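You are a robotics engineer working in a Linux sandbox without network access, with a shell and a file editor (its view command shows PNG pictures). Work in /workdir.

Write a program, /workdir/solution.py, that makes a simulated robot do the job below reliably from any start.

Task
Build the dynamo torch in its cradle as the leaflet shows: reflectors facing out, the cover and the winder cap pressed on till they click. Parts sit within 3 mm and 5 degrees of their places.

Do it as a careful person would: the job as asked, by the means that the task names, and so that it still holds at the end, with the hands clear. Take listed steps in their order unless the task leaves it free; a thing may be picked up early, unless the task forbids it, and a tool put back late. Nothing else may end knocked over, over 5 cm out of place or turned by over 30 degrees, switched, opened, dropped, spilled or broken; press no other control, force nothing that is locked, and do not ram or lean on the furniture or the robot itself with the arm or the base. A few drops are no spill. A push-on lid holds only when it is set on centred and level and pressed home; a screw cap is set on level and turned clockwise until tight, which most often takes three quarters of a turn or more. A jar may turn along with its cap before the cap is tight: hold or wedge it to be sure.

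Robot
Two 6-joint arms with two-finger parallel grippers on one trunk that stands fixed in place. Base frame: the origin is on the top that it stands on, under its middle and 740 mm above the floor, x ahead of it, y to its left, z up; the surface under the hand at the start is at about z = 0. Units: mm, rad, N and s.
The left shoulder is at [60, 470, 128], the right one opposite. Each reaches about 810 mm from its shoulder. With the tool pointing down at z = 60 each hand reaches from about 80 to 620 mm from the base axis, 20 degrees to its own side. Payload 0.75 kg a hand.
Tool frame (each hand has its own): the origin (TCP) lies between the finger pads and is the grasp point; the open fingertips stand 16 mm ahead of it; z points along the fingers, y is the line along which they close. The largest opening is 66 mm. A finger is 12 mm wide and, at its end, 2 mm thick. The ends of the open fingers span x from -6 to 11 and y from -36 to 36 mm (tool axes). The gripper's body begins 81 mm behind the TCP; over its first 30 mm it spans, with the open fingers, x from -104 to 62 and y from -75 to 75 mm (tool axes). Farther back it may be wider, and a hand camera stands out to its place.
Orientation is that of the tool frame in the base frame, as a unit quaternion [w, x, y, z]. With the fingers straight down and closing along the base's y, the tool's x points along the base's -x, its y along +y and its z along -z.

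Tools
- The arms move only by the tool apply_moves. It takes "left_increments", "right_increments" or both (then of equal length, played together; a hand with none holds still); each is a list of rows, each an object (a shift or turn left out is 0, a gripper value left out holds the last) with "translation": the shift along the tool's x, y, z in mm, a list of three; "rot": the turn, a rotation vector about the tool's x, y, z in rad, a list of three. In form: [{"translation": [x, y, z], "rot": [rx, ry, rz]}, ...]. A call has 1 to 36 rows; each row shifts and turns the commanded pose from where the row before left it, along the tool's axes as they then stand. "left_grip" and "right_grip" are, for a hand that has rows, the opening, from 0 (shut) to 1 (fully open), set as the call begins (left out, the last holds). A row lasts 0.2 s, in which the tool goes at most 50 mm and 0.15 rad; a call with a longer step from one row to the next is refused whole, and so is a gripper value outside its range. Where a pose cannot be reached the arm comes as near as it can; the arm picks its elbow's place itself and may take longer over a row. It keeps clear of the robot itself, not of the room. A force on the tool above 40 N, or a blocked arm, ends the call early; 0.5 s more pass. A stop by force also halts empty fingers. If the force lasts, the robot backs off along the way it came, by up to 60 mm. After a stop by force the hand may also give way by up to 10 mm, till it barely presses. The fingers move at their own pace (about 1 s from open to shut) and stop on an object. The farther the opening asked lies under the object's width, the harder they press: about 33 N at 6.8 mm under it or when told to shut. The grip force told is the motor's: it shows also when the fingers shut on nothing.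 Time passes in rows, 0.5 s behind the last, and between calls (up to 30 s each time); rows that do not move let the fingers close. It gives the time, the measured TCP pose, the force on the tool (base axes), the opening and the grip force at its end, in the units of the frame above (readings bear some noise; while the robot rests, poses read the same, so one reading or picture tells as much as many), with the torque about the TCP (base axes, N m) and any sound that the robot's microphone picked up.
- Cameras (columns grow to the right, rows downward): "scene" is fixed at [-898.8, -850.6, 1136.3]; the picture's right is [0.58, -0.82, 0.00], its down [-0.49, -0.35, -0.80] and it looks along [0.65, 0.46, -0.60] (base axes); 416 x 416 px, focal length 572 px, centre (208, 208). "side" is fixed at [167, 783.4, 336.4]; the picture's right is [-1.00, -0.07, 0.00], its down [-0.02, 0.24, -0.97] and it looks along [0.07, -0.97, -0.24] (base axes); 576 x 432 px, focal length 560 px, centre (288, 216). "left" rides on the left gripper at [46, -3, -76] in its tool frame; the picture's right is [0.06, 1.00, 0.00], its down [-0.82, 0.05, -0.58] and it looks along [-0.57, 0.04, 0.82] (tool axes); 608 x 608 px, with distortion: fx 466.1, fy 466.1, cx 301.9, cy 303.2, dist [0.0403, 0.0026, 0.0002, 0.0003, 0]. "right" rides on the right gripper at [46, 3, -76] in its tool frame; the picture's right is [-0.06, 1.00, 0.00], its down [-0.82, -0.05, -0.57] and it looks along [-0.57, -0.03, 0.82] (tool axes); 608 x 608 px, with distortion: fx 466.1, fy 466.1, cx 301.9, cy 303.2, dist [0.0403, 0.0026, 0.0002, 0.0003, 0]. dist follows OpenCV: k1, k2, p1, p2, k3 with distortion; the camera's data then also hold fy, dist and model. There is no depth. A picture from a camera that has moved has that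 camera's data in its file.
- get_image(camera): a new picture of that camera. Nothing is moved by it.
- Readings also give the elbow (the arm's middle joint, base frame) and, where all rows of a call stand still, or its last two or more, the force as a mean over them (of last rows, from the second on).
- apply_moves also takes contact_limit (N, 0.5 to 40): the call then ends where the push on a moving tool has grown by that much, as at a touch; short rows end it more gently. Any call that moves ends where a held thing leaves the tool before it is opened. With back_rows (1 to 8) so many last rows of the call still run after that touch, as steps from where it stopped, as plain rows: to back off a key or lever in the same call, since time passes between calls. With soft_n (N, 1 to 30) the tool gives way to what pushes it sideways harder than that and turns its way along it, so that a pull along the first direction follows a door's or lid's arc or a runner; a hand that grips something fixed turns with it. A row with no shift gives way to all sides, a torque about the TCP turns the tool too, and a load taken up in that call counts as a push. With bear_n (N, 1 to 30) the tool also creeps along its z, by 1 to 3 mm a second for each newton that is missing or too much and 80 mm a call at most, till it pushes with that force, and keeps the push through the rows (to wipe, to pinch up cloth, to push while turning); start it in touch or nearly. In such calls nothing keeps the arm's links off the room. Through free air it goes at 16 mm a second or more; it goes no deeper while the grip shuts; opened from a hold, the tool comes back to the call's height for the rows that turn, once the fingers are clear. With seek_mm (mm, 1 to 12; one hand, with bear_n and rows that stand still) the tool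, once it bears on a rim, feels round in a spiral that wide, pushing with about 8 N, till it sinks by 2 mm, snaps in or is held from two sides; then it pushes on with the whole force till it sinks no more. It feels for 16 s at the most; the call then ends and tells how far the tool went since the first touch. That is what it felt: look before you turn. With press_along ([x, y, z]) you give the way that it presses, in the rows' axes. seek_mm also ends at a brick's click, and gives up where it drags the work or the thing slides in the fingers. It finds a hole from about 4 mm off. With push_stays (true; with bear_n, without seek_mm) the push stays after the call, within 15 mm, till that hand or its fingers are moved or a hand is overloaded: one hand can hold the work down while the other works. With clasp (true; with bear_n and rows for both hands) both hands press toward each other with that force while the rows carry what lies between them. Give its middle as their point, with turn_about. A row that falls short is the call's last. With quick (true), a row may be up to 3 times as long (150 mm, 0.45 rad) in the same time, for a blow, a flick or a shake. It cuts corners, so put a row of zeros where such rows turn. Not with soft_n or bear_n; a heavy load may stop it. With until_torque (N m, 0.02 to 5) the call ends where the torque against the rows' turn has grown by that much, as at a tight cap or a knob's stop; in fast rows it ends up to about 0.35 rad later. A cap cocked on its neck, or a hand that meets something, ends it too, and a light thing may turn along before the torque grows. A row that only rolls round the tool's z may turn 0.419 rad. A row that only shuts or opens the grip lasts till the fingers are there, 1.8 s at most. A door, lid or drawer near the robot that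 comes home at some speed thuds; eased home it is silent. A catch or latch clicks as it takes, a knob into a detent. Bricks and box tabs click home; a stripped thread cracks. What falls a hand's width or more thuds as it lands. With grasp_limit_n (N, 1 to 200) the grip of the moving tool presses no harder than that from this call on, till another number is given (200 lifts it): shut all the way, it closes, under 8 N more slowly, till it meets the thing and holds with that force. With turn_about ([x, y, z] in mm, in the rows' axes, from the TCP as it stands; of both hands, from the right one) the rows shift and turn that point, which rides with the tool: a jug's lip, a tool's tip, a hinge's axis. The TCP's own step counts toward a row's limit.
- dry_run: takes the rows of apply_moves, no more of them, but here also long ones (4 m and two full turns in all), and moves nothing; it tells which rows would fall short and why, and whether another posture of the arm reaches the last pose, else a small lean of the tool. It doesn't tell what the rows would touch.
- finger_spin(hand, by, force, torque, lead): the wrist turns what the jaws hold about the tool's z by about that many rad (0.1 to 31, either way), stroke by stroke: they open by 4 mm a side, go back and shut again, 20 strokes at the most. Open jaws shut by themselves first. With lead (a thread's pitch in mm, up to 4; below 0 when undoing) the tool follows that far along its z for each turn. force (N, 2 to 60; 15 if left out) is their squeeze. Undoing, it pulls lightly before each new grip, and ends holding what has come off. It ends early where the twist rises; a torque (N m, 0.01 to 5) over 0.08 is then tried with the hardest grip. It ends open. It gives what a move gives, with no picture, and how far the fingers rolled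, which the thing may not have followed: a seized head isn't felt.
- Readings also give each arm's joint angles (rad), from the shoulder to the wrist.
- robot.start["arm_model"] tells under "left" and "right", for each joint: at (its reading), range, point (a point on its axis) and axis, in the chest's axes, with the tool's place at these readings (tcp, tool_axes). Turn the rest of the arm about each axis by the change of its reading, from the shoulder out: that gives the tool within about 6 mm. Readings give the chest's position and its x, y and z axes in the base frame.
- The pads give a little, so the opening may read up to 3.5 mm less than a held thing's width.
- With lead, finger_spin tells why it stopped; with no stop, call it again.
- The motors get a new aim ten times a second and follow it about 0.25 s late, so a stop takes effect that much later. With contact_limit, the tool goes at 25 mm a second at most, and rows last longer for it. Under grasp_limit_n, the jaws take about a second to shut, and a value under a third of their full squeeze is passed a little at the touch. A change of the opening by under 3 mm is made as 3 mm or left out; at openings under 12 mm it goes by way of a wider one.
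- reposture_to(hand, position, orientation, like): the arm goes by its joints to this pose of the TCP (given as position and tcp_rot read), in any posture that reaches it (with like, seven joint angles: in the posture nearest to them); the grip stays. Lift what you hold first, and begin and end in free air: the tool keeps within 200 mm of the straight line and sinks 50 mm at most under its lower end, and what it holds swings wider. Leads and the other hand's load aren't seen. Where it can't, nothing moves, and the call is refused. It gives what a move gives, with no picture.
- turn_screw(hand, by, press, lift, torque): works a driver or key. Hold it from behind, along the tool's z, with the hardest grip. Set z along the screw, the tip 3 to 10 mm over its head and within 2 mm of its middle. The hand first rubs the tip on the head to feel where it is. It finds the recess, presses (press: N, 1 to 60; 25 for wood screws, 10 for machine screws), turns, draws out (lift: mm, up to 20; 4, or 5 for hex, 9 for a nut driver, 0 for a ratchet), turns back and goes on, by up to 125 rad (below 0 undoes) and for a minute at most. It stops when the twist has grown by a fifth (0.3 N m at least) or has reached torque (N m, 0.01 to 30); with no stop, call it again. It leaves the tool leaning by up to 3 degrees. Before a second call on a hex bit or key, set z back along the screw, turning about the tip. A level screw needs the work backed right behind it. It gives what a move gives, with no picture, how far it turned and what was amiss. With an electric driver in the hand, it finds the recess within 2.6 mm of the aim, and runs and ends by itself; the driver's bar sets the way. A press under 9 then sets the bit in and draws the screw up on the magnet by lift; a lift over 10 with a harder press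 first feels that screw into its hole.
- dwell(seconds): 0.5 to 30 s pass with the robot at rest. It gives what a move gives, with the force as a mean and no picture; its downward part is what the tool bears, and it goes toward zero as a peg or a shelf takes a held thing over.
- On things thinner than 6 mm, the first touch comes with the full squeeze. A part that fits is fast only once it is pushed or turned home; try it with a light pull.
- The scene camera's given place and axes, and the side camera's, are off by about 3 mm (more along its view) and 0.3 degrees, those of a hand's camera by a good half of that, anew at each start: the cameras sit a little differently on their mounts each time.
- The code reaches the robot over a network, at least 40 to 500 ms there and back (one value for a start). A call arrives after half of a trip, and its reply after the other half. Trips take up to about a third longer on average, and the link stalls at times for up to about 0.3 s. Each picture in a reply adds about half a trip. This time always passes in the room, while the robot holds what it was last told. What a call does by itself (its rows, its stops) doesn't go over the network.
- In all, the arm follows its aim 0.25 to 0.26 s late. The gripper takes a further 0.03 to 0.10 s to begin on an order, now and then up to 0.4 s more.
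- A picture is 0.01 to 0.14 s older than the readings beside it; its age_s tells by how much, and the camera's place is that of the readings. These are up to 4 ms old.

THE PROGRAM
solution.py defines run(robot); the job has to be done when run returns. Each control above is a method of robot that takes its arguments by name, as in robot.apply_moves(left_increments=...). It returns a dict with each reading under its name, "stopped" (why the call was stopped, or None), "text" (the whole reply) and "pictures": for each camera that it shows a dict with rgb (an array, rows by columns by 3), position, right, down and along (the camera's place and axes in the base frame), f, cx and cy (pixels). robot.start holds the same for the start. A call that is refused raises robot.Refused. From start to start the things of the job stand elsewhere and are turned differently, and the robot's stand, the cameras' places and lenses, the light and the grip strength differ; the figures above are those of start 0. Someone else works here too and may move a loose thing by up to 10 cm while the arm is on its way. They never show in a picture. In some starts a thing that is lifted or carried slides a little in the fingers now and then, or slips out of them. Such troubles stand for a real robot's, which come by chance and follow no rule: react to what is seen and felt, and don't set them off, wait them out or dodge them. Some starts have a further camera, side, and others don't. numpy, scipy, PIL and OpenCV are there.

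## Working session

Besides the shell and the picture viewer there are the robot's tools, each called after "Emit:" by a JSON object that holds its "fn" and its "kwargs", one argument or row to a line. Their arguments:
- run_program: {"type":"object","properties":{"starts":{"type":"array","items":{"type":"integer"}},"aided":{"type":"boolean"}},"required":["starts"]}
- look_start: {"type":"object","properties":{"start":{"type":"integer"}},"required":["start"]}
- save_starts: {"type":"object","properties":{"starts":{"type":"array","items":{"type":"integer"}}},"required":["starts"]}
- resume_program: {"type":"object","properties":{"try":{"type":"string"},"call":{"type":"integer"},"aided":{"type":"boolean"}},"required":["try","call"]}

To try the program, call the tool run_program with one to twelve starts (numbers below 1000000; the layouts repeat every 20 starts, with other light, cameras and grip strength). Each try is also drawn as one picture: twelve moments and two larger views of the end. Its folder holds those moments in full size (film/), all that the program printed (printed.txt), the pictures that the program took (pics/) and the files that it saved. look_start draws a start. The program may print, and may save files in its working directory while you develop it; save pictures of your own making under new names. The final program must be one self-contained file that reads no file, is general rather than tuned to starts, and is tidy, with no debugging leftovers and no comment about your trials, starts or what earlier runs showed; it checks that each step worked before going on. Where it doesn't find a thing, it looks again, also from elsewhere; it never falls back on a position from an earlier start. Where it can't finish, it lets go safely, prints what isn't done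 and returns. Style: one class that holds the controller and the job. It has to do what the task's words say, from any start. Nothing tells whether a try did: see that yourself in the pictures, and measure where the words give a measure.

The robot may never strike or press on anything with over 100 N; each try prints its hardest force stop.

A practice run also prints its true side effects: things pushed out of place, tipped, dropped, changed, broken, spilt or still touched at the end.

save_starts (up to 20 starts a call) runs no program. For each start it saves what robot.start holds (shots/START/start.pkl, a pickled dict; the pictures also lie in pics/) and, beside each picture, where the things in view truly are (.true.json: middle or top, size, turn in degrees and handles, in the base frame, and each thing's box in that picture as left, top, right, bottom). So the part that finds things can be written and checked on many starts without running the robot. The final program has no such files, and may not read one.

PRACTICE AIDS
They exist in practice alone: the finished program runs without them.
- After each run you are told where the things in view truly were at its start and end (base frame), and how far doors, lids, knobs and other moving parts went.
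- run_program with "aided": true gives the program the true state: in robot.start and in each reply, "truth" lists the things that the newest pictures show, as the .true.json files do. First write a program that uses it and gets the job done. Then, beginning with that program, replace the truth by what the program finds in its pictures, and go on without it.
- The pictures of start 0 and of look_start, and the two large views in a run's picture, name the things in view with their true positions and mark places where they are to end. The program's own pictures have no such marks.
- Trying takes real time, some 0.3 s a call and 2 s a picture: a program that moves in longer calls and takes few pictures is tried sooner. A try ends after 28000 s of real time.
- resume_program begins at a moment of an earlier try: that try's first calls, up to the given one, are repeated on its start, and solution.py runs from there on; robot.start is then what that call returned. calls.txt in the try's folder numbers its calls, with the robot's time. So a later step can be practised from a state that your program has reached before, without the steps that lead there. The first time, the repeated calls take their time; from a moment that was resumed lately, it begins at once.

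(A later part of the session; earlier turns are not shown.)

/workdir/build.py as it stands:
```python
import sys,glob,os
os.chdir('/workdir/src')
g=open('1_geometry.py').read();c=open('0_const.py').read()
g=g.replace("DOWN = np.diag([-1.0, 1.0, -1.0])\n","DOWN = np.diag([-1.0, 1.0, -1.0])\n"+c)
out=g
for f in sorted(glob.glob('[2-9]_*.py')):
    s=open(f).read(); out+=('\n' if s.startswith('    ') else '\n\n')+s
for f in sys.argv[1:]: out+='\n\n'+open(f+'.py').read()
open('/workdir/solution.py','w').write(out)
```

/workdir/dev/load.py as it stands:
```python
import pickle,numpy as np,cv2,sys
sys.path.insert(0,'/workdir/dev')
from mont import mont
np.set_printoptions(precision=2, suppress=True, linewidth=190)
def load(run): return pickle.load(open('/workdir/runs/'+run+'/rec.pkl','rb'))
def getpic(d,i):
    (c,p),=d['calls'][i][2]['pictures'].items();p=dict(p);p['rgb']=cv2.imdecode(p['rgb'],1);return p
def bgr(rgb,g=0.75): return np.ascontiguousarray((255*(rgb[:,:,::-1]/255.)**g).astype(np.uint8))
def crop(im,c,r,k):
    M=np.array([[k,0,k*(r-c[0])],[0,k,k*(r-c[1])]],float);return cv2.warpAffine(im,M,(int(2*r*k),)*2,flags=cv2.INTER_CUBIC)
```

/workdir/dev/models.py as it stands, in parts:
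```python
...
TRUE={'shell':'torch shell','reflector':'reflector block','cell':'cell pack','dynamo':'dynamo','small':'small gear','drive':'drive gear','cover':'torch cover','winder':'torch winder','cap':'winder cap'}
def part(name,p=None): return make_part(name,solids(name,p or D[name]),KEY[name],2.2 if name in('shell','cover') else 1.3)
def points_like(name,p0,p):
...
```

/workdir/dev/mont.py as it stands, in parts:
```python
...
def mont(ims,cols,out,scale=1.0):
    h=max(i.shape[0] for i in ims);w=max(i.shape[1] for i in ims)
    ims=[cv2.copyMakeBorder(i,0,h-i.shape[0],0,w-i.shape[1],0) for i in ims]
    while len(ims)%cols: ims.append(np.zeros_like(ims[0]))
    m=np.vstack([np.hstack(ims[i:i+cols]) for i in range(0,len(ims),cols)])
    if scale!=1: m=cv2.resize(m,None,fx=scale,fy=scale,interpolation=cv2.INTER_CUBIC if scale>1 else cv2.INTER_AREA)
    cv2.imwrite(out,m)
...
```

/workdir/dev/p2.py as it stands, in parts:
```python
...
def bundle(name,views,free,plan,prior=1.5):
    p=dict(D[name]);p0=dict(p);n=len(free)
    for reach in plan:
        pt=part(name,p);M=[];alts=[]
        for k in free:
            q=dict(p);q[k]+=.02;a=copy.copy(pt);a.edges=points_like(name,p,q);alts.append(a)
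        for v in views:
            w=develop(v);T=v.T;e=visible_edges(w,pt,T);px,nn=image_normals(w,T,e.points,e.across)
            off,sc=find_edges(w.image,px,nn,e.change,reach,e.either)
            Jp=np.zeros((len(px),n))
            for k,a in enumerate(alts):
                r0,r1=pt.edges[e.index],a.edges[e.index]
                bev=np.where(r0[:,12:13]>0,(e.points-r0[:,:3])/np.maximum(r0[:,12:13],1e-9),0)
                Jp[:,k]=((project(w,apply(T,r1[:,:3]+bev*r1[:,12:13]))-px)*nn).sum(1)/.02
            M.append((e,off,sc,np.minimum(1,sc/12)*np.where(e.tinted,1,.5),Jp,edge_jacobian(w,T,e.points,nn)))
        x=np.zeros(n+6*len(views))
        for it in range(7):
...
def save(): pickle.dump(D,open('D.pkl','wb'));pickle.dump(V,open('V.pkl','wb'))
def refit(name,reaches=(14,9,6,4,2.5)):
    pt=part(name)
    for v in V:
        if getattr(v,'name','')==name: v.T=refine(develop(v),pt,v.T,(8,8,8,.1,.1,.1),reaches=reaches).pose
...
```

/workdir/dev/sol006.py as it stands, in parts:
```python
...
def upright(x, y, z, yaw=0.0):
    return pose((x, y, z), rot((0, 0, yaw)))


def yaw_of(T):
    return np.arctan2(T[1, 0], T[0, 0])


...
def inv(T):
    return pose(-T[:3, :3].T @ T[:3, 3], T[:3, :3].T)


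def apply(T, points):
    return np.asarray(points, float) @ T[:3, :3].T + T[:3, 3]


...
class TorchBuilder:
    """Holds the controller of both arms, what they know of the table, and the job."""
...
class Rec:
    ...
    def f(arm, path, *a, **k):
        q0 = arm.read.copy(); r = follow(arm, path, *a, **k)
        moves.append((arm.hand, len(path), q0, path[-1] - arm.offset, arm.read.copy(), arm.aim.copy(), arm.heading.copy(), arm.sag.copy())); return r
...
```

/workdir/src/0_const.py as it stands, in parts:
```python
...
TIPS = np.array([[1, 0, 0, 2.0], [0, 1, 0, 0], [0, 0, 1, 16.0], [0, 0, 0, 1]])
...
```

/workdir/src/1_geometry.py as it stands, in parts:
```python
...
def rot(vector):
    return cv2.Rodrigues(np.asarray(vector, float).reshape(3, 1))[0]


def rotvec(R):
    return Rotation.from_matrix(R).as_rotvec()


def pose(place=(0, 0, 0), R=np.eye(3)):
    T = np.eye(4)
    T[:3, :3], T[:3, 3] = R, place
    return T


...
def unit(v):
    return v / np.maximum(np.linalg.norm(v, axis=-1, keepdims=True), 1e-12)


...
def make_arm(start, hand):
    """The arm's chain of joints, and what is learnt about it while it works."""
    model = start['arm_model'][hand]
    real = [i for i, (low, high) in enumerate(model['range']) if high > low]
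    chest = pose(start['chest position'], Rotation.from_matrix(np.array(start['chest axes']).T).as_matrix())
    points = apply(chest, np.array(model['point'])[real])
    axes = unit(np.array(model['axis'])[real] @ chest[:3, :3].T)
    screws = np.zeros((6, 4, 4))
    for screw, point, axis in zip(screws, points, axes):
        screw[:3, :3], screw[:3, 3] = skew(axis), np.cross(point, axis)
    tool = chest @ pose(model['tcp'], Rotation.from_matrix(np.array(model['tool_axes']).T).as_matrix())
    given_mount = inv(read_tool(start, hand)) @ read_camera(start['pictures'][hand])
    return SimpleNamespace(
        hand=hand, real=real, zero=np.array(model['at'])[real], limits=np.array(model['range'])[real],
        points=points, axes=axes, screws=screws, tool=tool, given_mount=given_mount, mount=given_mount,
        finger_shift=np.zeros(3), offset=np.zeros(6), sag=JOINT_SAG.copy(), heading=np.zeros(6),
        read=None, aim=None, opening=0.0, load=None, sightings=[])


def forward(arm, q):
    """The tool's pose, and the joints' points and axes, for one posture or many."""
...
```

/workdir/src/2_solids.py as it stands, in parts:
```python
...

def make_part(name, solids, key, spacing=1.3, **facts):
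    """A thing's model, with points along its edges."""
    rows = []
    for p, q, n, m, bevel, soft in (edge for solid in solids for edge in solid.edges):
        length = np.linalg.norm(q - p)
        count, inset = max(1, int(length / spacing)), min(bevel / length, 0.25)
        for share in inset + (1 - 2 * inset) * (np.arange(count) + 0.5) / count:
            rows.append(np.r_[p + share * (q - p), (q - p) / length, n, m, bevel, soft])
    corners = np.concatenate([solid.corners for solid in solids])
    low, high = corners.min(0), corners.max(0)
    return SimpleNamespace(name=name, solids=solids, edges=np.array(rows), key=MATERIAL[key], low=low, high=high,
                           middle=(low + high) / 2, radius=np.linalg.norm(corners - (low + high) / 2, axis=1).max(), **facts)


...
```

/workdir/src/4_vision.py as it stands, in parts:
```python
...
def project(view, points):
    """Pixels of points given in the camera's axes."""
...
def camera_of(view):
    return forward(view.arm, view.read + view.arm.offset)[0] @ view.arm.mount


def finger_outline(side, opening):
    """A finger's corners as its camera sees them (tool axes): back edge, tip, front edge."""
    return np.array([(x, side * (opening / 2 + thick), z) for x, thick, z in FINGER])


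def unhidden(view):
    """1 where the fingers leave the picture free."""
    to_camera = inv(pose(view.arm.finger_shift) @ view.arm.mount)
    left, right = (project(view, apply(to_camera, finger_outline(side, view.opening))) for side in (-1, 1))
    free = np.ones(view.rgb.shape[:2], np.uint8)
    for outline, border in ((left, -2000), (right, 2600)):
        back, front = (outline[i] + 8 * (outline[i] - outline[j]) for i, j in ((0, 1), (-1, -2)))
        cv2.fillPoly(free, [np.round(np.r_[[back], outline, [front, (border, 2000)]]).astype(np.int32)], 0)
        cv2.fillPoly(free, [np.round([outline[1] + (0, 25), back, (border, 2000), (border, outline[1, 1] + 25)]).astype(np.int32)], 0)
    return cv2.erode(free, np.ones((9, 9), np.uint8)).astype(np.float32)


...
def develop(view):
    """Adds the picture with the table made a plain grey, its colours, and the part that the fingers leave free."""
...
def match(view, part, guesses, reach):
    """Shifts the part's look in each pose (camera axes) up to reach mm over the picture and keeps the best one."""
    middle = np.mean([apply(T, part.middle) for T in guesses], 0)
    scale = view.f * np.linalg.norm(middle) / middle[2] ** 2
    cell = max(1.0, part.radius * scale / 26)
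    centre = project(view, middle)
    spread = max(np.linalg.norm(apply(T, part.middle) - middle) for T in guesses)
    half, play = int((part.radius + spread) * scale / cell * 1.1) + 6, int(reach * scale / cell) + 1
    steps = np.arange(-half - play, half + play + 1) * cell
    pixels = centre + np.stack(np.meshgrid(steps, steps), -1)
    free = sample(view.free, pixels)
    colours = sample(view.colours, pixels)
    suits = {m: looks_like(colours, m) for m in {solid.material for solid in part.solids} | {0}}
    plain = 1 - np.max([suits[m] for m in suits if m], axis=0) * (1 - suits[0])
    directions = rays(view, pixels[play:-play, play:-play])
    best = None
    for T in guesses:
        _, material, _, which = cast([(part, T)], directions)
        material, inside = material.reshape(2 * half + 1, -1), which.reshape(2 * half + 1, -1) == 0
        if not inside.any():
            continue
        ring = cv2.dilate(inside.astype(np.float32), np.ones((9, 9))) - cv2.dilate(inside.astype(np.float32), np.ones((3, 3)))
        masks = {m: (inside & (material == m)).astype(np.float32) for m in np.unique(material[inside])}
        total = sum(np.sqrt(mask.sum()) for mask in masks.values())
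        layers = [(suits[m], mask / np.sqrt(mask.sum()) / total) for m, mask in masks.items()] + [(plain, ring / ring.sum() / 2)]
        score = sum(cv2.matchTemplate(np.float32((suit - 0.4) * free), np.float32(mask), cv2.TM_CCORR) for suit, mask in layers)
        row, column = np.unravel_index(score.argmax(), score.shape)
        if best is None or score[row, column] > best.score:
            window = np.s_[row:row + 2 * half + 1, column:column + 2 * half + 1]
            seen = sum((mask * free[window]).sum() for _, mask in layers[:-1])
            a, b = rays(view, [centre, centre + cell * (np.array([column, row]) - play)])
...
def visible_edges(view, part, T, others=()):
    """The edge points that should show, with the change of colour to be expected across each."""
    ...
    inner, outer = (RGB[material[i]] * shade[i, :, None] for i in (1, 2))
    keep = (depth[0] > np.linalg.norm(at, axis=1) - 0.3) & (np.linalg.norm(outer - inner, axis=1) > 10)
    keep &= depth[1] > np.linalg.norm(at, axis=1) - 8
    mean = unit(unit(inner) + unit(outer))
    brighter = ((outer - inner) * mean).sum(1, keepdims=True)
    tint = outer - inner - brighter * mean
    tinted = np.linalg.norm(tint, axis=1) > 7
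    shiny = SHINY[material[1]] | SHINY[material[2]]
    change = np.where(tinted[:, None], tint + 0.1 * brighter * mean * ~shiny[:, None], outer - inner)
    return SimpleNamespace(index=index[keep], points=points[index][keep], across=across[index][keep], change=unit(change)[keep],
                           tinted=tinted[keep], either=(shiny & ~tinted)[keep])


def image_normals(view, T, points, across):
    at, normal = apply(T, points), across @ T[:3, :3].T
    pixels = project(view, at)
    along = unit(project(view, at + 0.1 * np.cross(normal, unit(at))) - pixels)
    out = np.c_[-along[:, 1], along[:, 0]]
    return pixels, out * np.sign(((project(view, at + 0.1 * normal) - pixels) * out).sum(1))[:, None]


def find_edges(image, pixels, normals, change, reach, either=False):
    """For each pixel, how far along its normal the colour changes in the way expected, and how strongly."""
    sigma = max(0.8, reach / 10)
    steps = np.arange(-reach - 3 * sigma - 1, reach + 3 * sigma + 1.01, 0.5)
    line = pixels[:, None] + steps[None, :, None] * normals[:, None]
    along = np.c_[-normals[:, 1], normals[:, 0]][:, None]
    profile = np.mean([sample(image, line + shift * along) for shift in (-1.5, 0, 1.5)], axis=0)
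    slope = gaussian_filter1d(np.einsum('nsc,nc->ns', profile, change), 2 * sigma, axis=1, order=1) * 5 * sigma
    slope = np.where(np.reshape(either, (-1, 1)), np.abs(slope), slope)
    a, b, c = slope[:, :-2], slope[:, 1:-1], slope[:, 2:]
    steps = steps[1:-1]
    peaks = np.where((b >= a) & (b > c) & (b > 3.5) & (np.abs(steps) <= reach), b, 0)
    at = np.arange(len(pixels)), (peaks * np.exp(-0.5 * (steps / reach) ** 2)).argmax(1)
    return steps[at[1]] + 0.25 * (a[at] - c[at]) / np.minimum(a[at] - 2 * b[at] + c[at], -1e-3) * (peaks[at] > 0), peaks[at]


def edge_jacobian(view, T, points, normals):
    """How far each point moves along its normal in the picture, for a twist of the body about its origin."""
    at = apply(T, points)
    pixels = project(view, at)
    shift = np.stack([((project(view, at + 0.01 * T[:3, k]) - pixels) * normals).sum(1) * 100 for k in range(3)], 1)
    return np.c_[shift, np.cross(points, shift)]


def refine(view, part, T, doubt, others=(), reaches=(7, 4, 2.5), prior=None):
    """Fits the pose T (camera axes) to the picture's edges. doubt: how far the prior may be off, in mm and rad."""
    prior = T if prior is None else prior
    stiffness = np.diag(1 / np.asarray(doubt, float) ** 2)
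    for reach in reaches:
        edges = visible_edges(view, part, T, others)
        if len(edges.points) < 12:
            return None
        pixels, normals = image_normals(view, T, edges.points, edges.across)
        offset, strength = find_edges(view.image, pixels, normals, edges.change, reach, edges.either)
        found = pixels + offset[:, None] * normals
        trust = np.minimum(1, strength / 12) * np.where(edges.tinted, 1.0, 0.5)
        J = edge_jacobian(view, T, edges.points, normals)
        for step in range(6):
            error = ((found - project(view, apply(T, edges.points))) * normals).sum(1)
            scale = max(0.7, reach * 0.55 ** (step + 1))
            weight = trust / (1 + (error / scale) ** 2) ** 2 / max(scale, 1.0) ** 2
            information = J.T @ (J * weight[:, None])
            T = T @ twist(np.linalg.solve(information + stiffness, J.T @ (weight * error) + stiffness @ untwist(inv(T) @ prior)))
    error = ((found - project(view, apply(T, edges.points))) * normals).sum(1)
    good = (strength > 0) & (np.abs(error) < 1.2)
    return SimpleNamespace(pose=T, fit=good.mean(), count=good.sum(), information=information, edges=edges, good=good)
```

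View /workdir/pics/t.png

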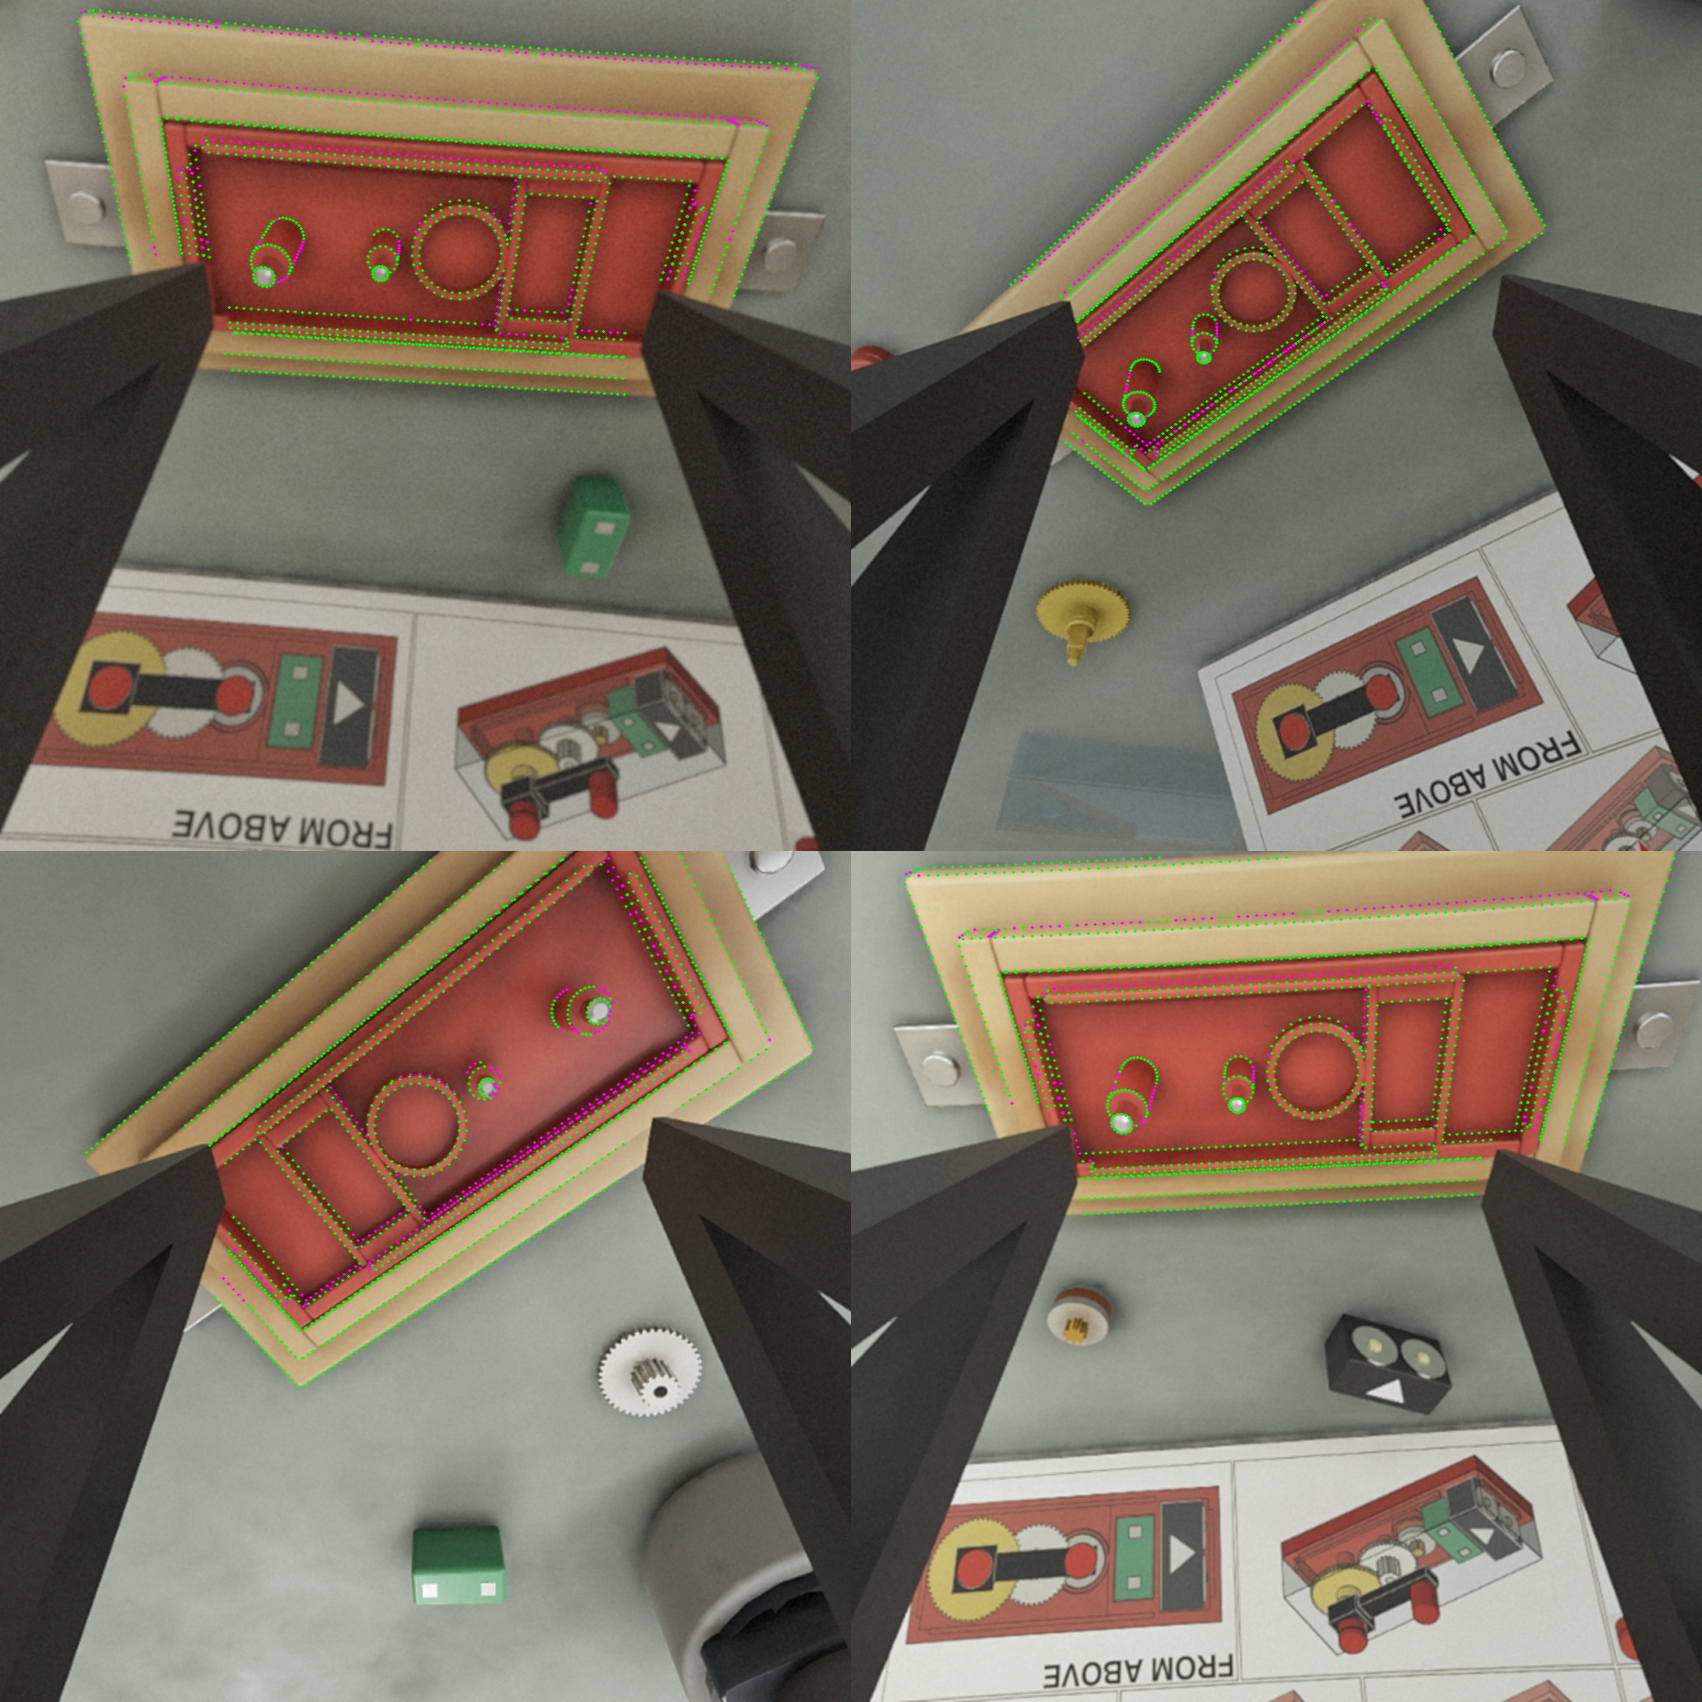

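```bash
cd /workdir/dev; cat > p3.py <<'E'
from p2 import *
FREE=dict(reflector='x0 x1 h b dr dy dz dt t0 t1 ty',cell='x h b sy sw sx',dynamo='h c0 c1 pr ph',small='h pr ph br',drive='h hr hh s sh tr th',cover='y h hx hr',winder='i h ay ah ax kx kr kh kb',cap='h b')
ims=[]
for n in sys.argv[1:]:
    vs=[v for v in V if getattr(v,'name','')==n]
    if n=='reflector':
        for v in vs:
            w=develop(v);c=[refine(w,part(n),v.T@upright(0,0,0,y),(5,5,5,.05,.05,.1),reaches=(10,6,4,2.5)) for y in(0,np.pi)];v.T=max(c,key=lambda f:f.fit).pose
    for v in vs:
        Tw=camera_of(v)@v.T;v.T0=inv(camera_of(v))@upright(*Tw[:3,3],yaw_of(Tw));v.sig=(20,20,20,.06,.06,.1)
    for k in range(3): refit(n,(8,5,3));bundle(n,vs,FREE[n].split(),(6,4,3) if k==0 else (3,2.5)) if k==2 or 1 else 0
    for v in vs[::max(1,len(vs)//4)][:4]:
        c=project(v,apply(v.T,part(n).middle));r=part(n).radius*466/v.T[2,3]*1.15;k=220/r
        im=crop(bgr(v.rgb,.7),c,r,k)[:440,:440]
        for p,ok in zip(project(v,apply(v.T,v.fit.edges.points)),v.fit.good): cv2.circle(im,tuple(((p-c+r)*k*16).astype(int)),20,(0,255,0) if ok else (255,0,255),-1,cv2.LINE_AA,4)
        ims.append(im)
save();mont(ims,4,'/workdir/pics/t.png')
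E
python3 p3.py reflector dynamo small drive | awk 'NR%6==5||NR%6==0'
```

```text
reflector fit [0.74 0.96 0.59 0.74 0.62 0.85 0.79 0.56 0.88 0.92 0.78 0.72 0.9  0.93 0.82 0.89 0.84 0.76]
   x0=-9.43(0.74) x1=9.48(0.74) h=26.11(0.18) b=1.04(0.13) dr=9.30(0.09) dy=10.40(0.09) dz=15.96(0.25) dt=1.30(0.04) t0=-6.37(0.74) t1=5.28(0.74) ty=8.36(0.07)
dynamo fit [0.63 0.8  0.27 0.66 0.6  0.56 0.81 0.37 0.67 0.56 0.68 0.8  0.28 0.54 0.6  0.82 0.48 0.69]
   h=8.68(0.12) c0=0.17(0.09) c1=5.33(0.11) pr=4.02(0.02) ph=14.08(0.17)
small fit [0.6  0.68 0.69 0.65 0.61 0.73 0.63 0.66 0.7  0.58 0.59]
   h=1.07(1.05) pr=5.34(0.03) ph=11.82(1.05) br=2.13(0.02)
drive fit [0.73 0.74 0.77 0.73 0.67 0.62 0.71 0.7  0.79 0.73]
   h=2.26(0.10) hr=6.65(0.04) hh=11.10(0.13) s=3.68(0.03) sh=22.04(0.15) tr=2.35(0.03) th=27.34(0.14)
```

View /workdir/pics/t.png

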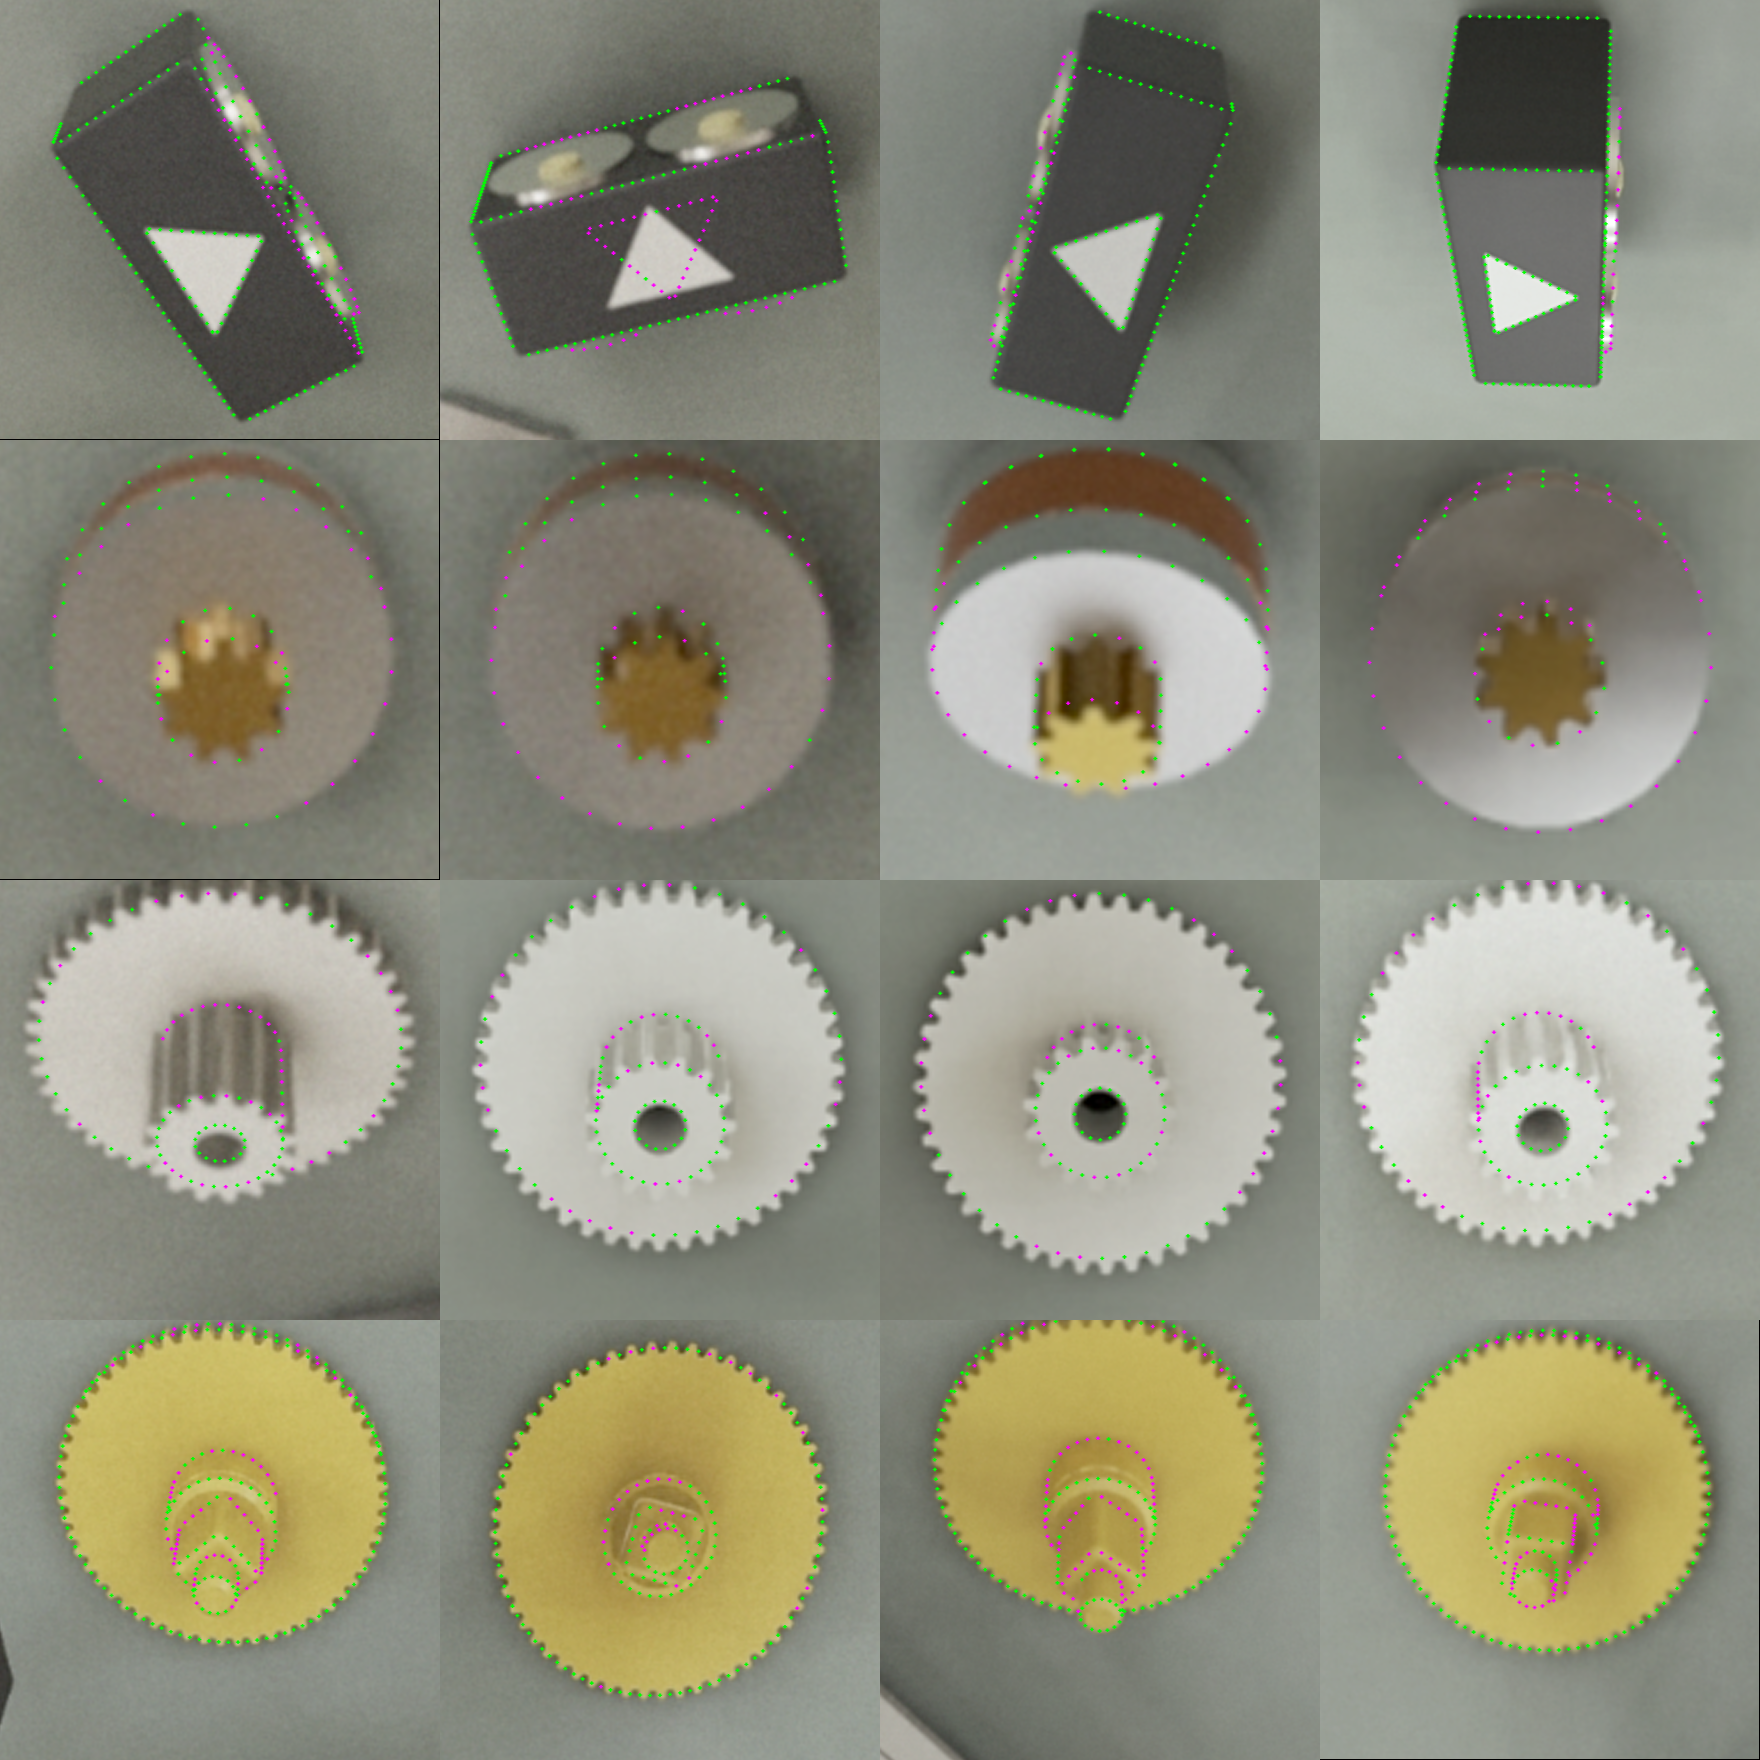

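```bash
cd /workdir/src; python3 - <<'E'
import re
s=open('4_vision.py').read()
s=s.replace("""    to_camera = inv(pose(view.arm.finger_shift) @ view.arm.mount)
""","""    to_camera = inv(view.arm.mount)
""")
s=s.replace("""    change = np.where(tinted[:, None], tint + 0.1 * brighter * mean * ~shiny[:, None], outer - inner)
    return SimpleNamespace(index=index[keep], points=points[index][keep], across=across[index][keep], change=unit(change)[keep],
                           tinted=tinted[keep], either=(shiny & ~tinted)[keep])
""","""    plain = np.abs(brighter[:, 0]) > 5 * np.linalg.norm(tint, axis=1)
    change = np.where(shiny[:, None], tint, np.where(plain[:, None], outer - inner, tint + 0.1 * brighter * mean))
    return SimpleNamespace(index=index[keep], points=points[index][keep], across=across[index][keep], change=unit(change)[keep],
                           tinted=tinted[keep], shiny=shiny[keep])
""")
s=s.replace("""change, reach, either=False):
    \"\"\"For each pixel, how far along its normal the colour changes in the way expected, and how strongly.\"\"\"""","""change, reach, shiny=False):
    \"\"\"For each pixel, how far along its normal the colour changes in the way expected, and how strongly.

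    Beside shiny metal a change of brightness counts either way.\"\"\"""")
s=s.replace("""    slope = gaussian_filter1d(np.einsum('nsc,nc->ns', profile, change), 2 * sigma, axis=1, order=1) * 5 * sigma
    slope = np.where(np.reshape(either, (-1, 1)), np.abs(slope), slope)
""","""    rise = gaussian_filter1d(profile, 2 * sigma, axis=1, order=1) * 5 * sigma
    slope = np.einsum('nsc,nc->ns', rise, change) + np.reshape(shiny, (-1, 1)) * np.abs(rise.mean(2)) * 0.6
""")
s=s.replace("""    for reach in reaches:
        edges = visible_edges(view, part, T, others)""","""    image = smoothed(view, part, T)
    for reach in reaches:
        edges = visible_edges(view, part, T, others)""")
s=s.replace("find_edges(view.image, pixels, normals, edges.change, reach, edges.either)","find_edges(image, pixels, normals, edges.change, reach, edges.shiny)")
s=s.replace('''def refine(view''','''def smoothed(view, part, T):
    """The picture, blurred till a gear's teeth merge into one rim."""
    return cv2.GaussianBlur(view.image, (0, 0), 0.6 * view.f / T[2, 3]) if part.toothed else view.image


def refine(view''')
s=s.replace("""        ring = cv2.dilate(inside.astype(np.float32), np.ones((9, 9))) - cv2.dilate(inside.astype(np.float32), np.ones((3, 3)))
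""","""        near, far = (cv2.dilate(inside.astype(np.float32), np.ones((n, n))) for n in (3, 13))
        ring = far - near
""").replace("int((part.radius + spread) * scale / cell * 1.1) + 6","int((part.radius + spread) * scale / cell * 1.1) + 8")
s+='''

def measure_mount(views):
    """Where the camera sits on its hand, from the outline of the fingers in its pictures."""
    mount = views[0].arm.mount
    share = np.linspace(0.1, 0.9, 12)[:, None]
    for reach in (20, 10, 5, 3):
        rows, offsets = [], []
        for view in views:
            for side in (-1, 1):
                outline = finger_outline(side, view.opening)
                points = np.concatenate([outline[i] + share * (outline[i + 1] - outline[i]) for i in (0, 1, 3)])
                along = np.repeat(np.diff(outline, axis=0)[[0, 1, 3]], len(share), 0)
                pixels, normals = image_normals(view, inv(mount), points, side * unit(np.cross(points - mount[:3, 3], along)))
                offset, strength = find_edges(view.image, pixels, normals, np.full(points.shape, 3 ** -0.5), reach)
                good = (strength > 25) & np.all((pixels > 25) & (pixels < len(view.image) - 25), axis=1)
                rows.append(edge_jacobian(view, inv(mount), points, normals)[good, :3])
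                offsets.append(offset[good])
        J, offsets = np.concatenate(rows), np.concatenate(offsets)
        shift = least_squares(lambda x: np.r_[J @ x - offsets, x / 2], np.zeros(3), loss='cauchy', f_scale=reach / 5).x
        mount = pose(-shift) @ mount
    return mount
'''
open('4_vision.py','w').write(s)
s=open('1_geometry.py').read()
s=s.replace("finger_shift=np.zeros(3), offset","finger_mount=given_mount, tint=np.zeros(2), offset")
open('1_geometry.py','w').write(s)
s=open('2_solids.py').read()
s=s.replace("def make_part(name, solids, key, spacing=1.3, **facts):","def make_part(name, solids, key, spacing=1.3, toothed=False, **facts):").replace("low=low, high=high,","low=low, high=high, toothed=toothed,")
open('2_solids.py','w').write(s)
E
cat > 6_seeing.py <<'E'
    # ------------------------------------------------------------ calibrating

    def calibrate(self):
        """Fits the joints' offsets, the cameras' lean and the shell's place to all sightings of the shell."""
        def unpack(x):
            for arm, own in zip(self.arms, x[3:].reshape(2, 9)):
                arm.offset = own[:6] * 0.04
                arm.mount = TIPS @ pose(R=rot(own[6:] * 0.003)) @ inv(TIPS) @ arm.finger_mount
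            self.things['shell'] = upright(x[0], x[1], 0, x[2] / 100)

        def errors(x):
            unpack(x)
            out = [x[3:]]
            for arm in self.arms:
                if arm.sightings:
                    reads, poses, weights = (np.array(column) for column in zip(*arm.sightings))
                    cameras = forward(arm, reads + arm.offset)[0] @ arm.mount
                    gaps = np.linalg.inv(cameras @ poses) @ self.things['shell']
                    out.append(np.einsum('nij,nj->ni', weights, np.c_[gaps[:, :3, 3], rotvec(gaps[:, :3, :3])]).ravel())
            return np.concatenate(out)

        shell = self.things['shell']
        start = np.r_[shell[:2, 3], yaw_of(shell) * 100, np.ravel([np.r_[arm.offset / 0.04, 0, 0, 0] for arm in self.arms])]
        unpack(least_squares(errors, start, loss='soft_l1', f_scale=2.0).x)

    def note_shell(self, view, fit):
        spread = 4 * np.linalg.inv(fit.information + 1e-6 * np.eye(6)) + np.diag(np.square([0.25] * 3 + [0.002] * 3))
        view.arm.sightings.append((view.read, fit.pose, np.linalg.cholesky(np.linalg.inv(spread)).T))
E
cd ..; python3 build.py; cd dev; sed -i "s/2.2 if name in('shell','cover') else 1.3)\$/2.2 if name in('shell','cover') else 1.3,toothed=name in('small','drive'))/" models.py; grep -n "^def part" models.py
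sed -i "s/find_edges(w.image,px,nn,e.change,reach,e.either)/find_edges(smoothed(w,pt,T),px,nn,e.change,reach,e.shiny)/" p2.py
cat > p4.py <<'E'
from p2 import *
for s in (2,7,14,18):
    d=load(f'006_start{s}');tr=d['extra']['truth']
    b=TorchBuilder(NS(start=d['start']));vs=[v for v in V if v.s==s]
    b.arms=[[v.arm for v in vs if v.arm.hand==h][0] for h in('left','right')]
    for a in b.arms:
        a.sightings=[];a.mount=a.given_mount
        a.mount=a.finger_mount=measure_mount([develop(v) for v in vs if v.arm is a and v.tag=='survey']);print(a.hand,a.mount[:3,3]-a.given_mount[:3,3])
    for v in vs:
        if getattr(v,'name','')=='shell':
            f=refine(develop(v),part('shell'),v.T,(8,8,8,.1,.1,.1))
            if f.fit>.6: b.note_shell(v,f);b.things['shell']=camera_of(v)@f.pose;v.T=f.pose
    b.calibrate();t=tr['torch shell']
    print(s,[a.offset*1e3 for a in b.arms],[len(a.sightings) for a in b.arms],b.things['shell'][:2,3]-t['centre'][:2],np.degrees(yaw_of(b.things['shell']))-t['yaw'])
    for n in TRUE:
        E=[]
        for v in vs:
            if getattr(v,'name','')==n:
                t=tr[TRUE[n]];T=camera_of(v)@v.T;c=apply(T,part(n).middle*(1,1,0));E.append(np.r_[c-(*t['centre'][:2],0),np.degrees(T[:2,2])])
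                v.T0=inv(camera_of(v))@upright(*T[:2,3],0,yaw_of(T));v.sig=(20,20,.8,.008,.008,.1)
        if E: print('   %-10s'%n,len(E),np.median(E,0),np.std(E,0))
save()
E
python3 p4.py
```

```text
46:def part(name,p=None): return make_part(name,solids(name,p or D[name]),KEY[name],2.2 if name in('shell','cover') else 1.3,toothed=name in('small','drive'))
left [  1.05  -0.81 -12.24]
right [-0.09  3.6   2.68]
2 [array([ 35.73,  -9.72,  59.47,  10.62, -57.89, -43.12]), array([ 67.58, -20.12,  18.03, -46.01, -56.96, 104.26])] [5, 4] [-17.68   3.89] -1.8655232457924882
   shell      9 [-17.88   3.97   0.12   0.23  -0.22] [2.52 3.06 0.57 0.95 0.7 ]
   reflector  5 [-14.47   5.68   1.99   0.04  -0.61] [3.12 2.91 0.66 0.28 0.55]
   cell       4 [-18.3   -1.42  -1.11   0.24  -1.49] [0.52 2.66 1.   1.72 0.91]
   dynamo     5 [-14.42   5.89   4.36   0.86  -0.18] [1.95 2.43 0.85 0.39 0.71]
   small      1 [-2.85 20.89  2.43  1.45  0.7 ] [0. 0. 0. 0. 0.]
   drive      4 [-11.78   5.86   6.13   0.08  -0.08] [3.08 3.22 1.11 1.44 1.19]
   cover      4 [-6.37 13.12 -6.4  -1.1   0.94] [2.69 4.79 3.12 1.43 1.91]
   winder     5 [  7.83 -11.23  -7.85  -3.27   2.44] [2.9  4.14 2.36 3.08 2.03]
   cap        5 [-10.75  -3.65  -2.67  -1.45   1.26] [3.02 3.11 1.57 1.72 0.69]
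left [ 2.5   2.56 -9.22]
right [ 0.21  1.37 -7.04]
7 [array([-15.12,  -4.27,  41.49,  71.1 ,  -5.29, -44.9 ]), array([22.52, 15.73, -3.02, -8.86, -8.17, 25.42])] [4, 5] [-11.06   3.46] -1.7672533337235166
   shell      10 [-11.17   3.74   0.24   0.63   0.04] [2.34 2.93 0.64 0.44 0.84]
   reflector  4 [-14.16   1.19   1.82   0.68  -0.96] [1.64 2.77 0.48 0.32 0.69]
   cell       4 [-8.    7.65 -1.79  2.56  0.52] [2.58 0.89 1.5  1.24 0.62]
   dynamo     5 [-13.61   4.77   4.44   1.39   0.12] [2.82 2.61 2.29 0.88 1.07]
   small      1 [-4.76  1.75  2.77  1.5   2.28] [0. 0. 0. 0. 0.]
   drive      3 [-10.62   0.14   6.33   0.95   0.14] [2.8  5.54 1.36 1.66 0.85]
   cover      5 [-7.72 -1.31 -0.6   0.52  0.66] [1.71 0.57 0.36 0.76 0.46]
   winder     5 [-2.6   5.77 -0.8   1.68 -0.25] [1.59 1.45 1.51 1.18 1.17]
   cap        5 [-6.17  3.94  0.58  1.07  0.33] [2.57 1.45 1.46 0.74 0.84]
left [-1.2  -1.32  2.99]
right [-0.2   1.74 -4.8 ]
14 [array([ -0.  ,  21.06, -46.87, -22.61,  23.72,  78.57]), array([ 0.,  0., -0., -0., -0., -0.])] [5, 0] [ 8.34 -2.39] 2.984134431196466
   shell      5 [ 8.56 -2.55 -0.12 -0.01 -0.26] [2.32 1.72 0.13 0.35 0.6 ]
   reflector  5 [ 5.55 -7.25  0.82  0.01 -0.05] [2.01 2.23 0.41 0.69 0.52]
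   cell       5 [11.16 -2.13 -2.03 -0.78 -0.55] [3.59 2.44 0.43 0.35 0.39]
   dynamo     4 [ 9.8  -1.74  3.13 -0.05 -0.19] [1.45 2.48 1.02 0.36 0.56]
   small      4 [10.9  -1.82  7.95  0.35 -0.01] [1.83 1.82 0.44 1.43 1.82]
   drive      2 [ 5.21  1.11  4.57 -0.05 -0.23] [1.97 0.07 0.35 0.11 0.31]
   cover      5 [-0.38 -3.59  3.83 -0.37 -0.68] [4.62 5.93 6.28 2.05 1.86]
   winder     4 [-1.34  1.72  1.34  0.18 -0.78] [1.98 1.59 1.29 2.28 1.32]
   cap        5 [ 7.78 -6.07  0.04  0.83 -0.22] [2.29 2.17 1.61 1.44 0.4 ]
left [  4.16  -0.36 -15.9 ]
right [-0.21  0.42 -5.81]
18 [array([ 18.47,   1.  ,  48.82, -72.23, -63.78,  14.71]), array([ -8.86,  41.11, -53.31,  62.01,  -8.77,  19.78])] [5, 3] [0.73 8.86] -0.9867384449322003
   shell      8 [ 0.8   8.85  0.18  0.19 -0.14] [2.44 3.17 0.47 0.3  0.51]
   reflector  4 [ 0.73  6.97  0.76  0.01 -0.97] [0.96 3.66 1.06 1.75 0.36]
   cell       5 [ 4.52 14.14 -0.04 -0.87 -0.7 ] [2.27 2.2  1.23 0.82 1.35]
   dynamo     4 [ 3.61 10.16  5.11  0.71 -0.28] [1.71 2.41 3.   1.24 1.28]
   small      5 [-3.52 10.29  7.4   0.56 -0.63] [5.76 5.58 1.42 1.08 1.23]
   drive      1 [14.61 11.89  2.21  0.59  0.9 ] [0. 0. 0. 0. 0.]
   cover      5 [ 9.7  11.63  4.62 -1.08  0.3 ] [1.37 1.99 5.09 2.35 1.94]
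   winder     5 [ 7.91 13.72  0.02 -1.42  0.72] [2.75 1.82 2.76 1.74 2.06]
   cap        5 [-1.51 14.25  0.53 -0.05 -1.09] [2.99 3.36 1.22 0.55 1.74]
```

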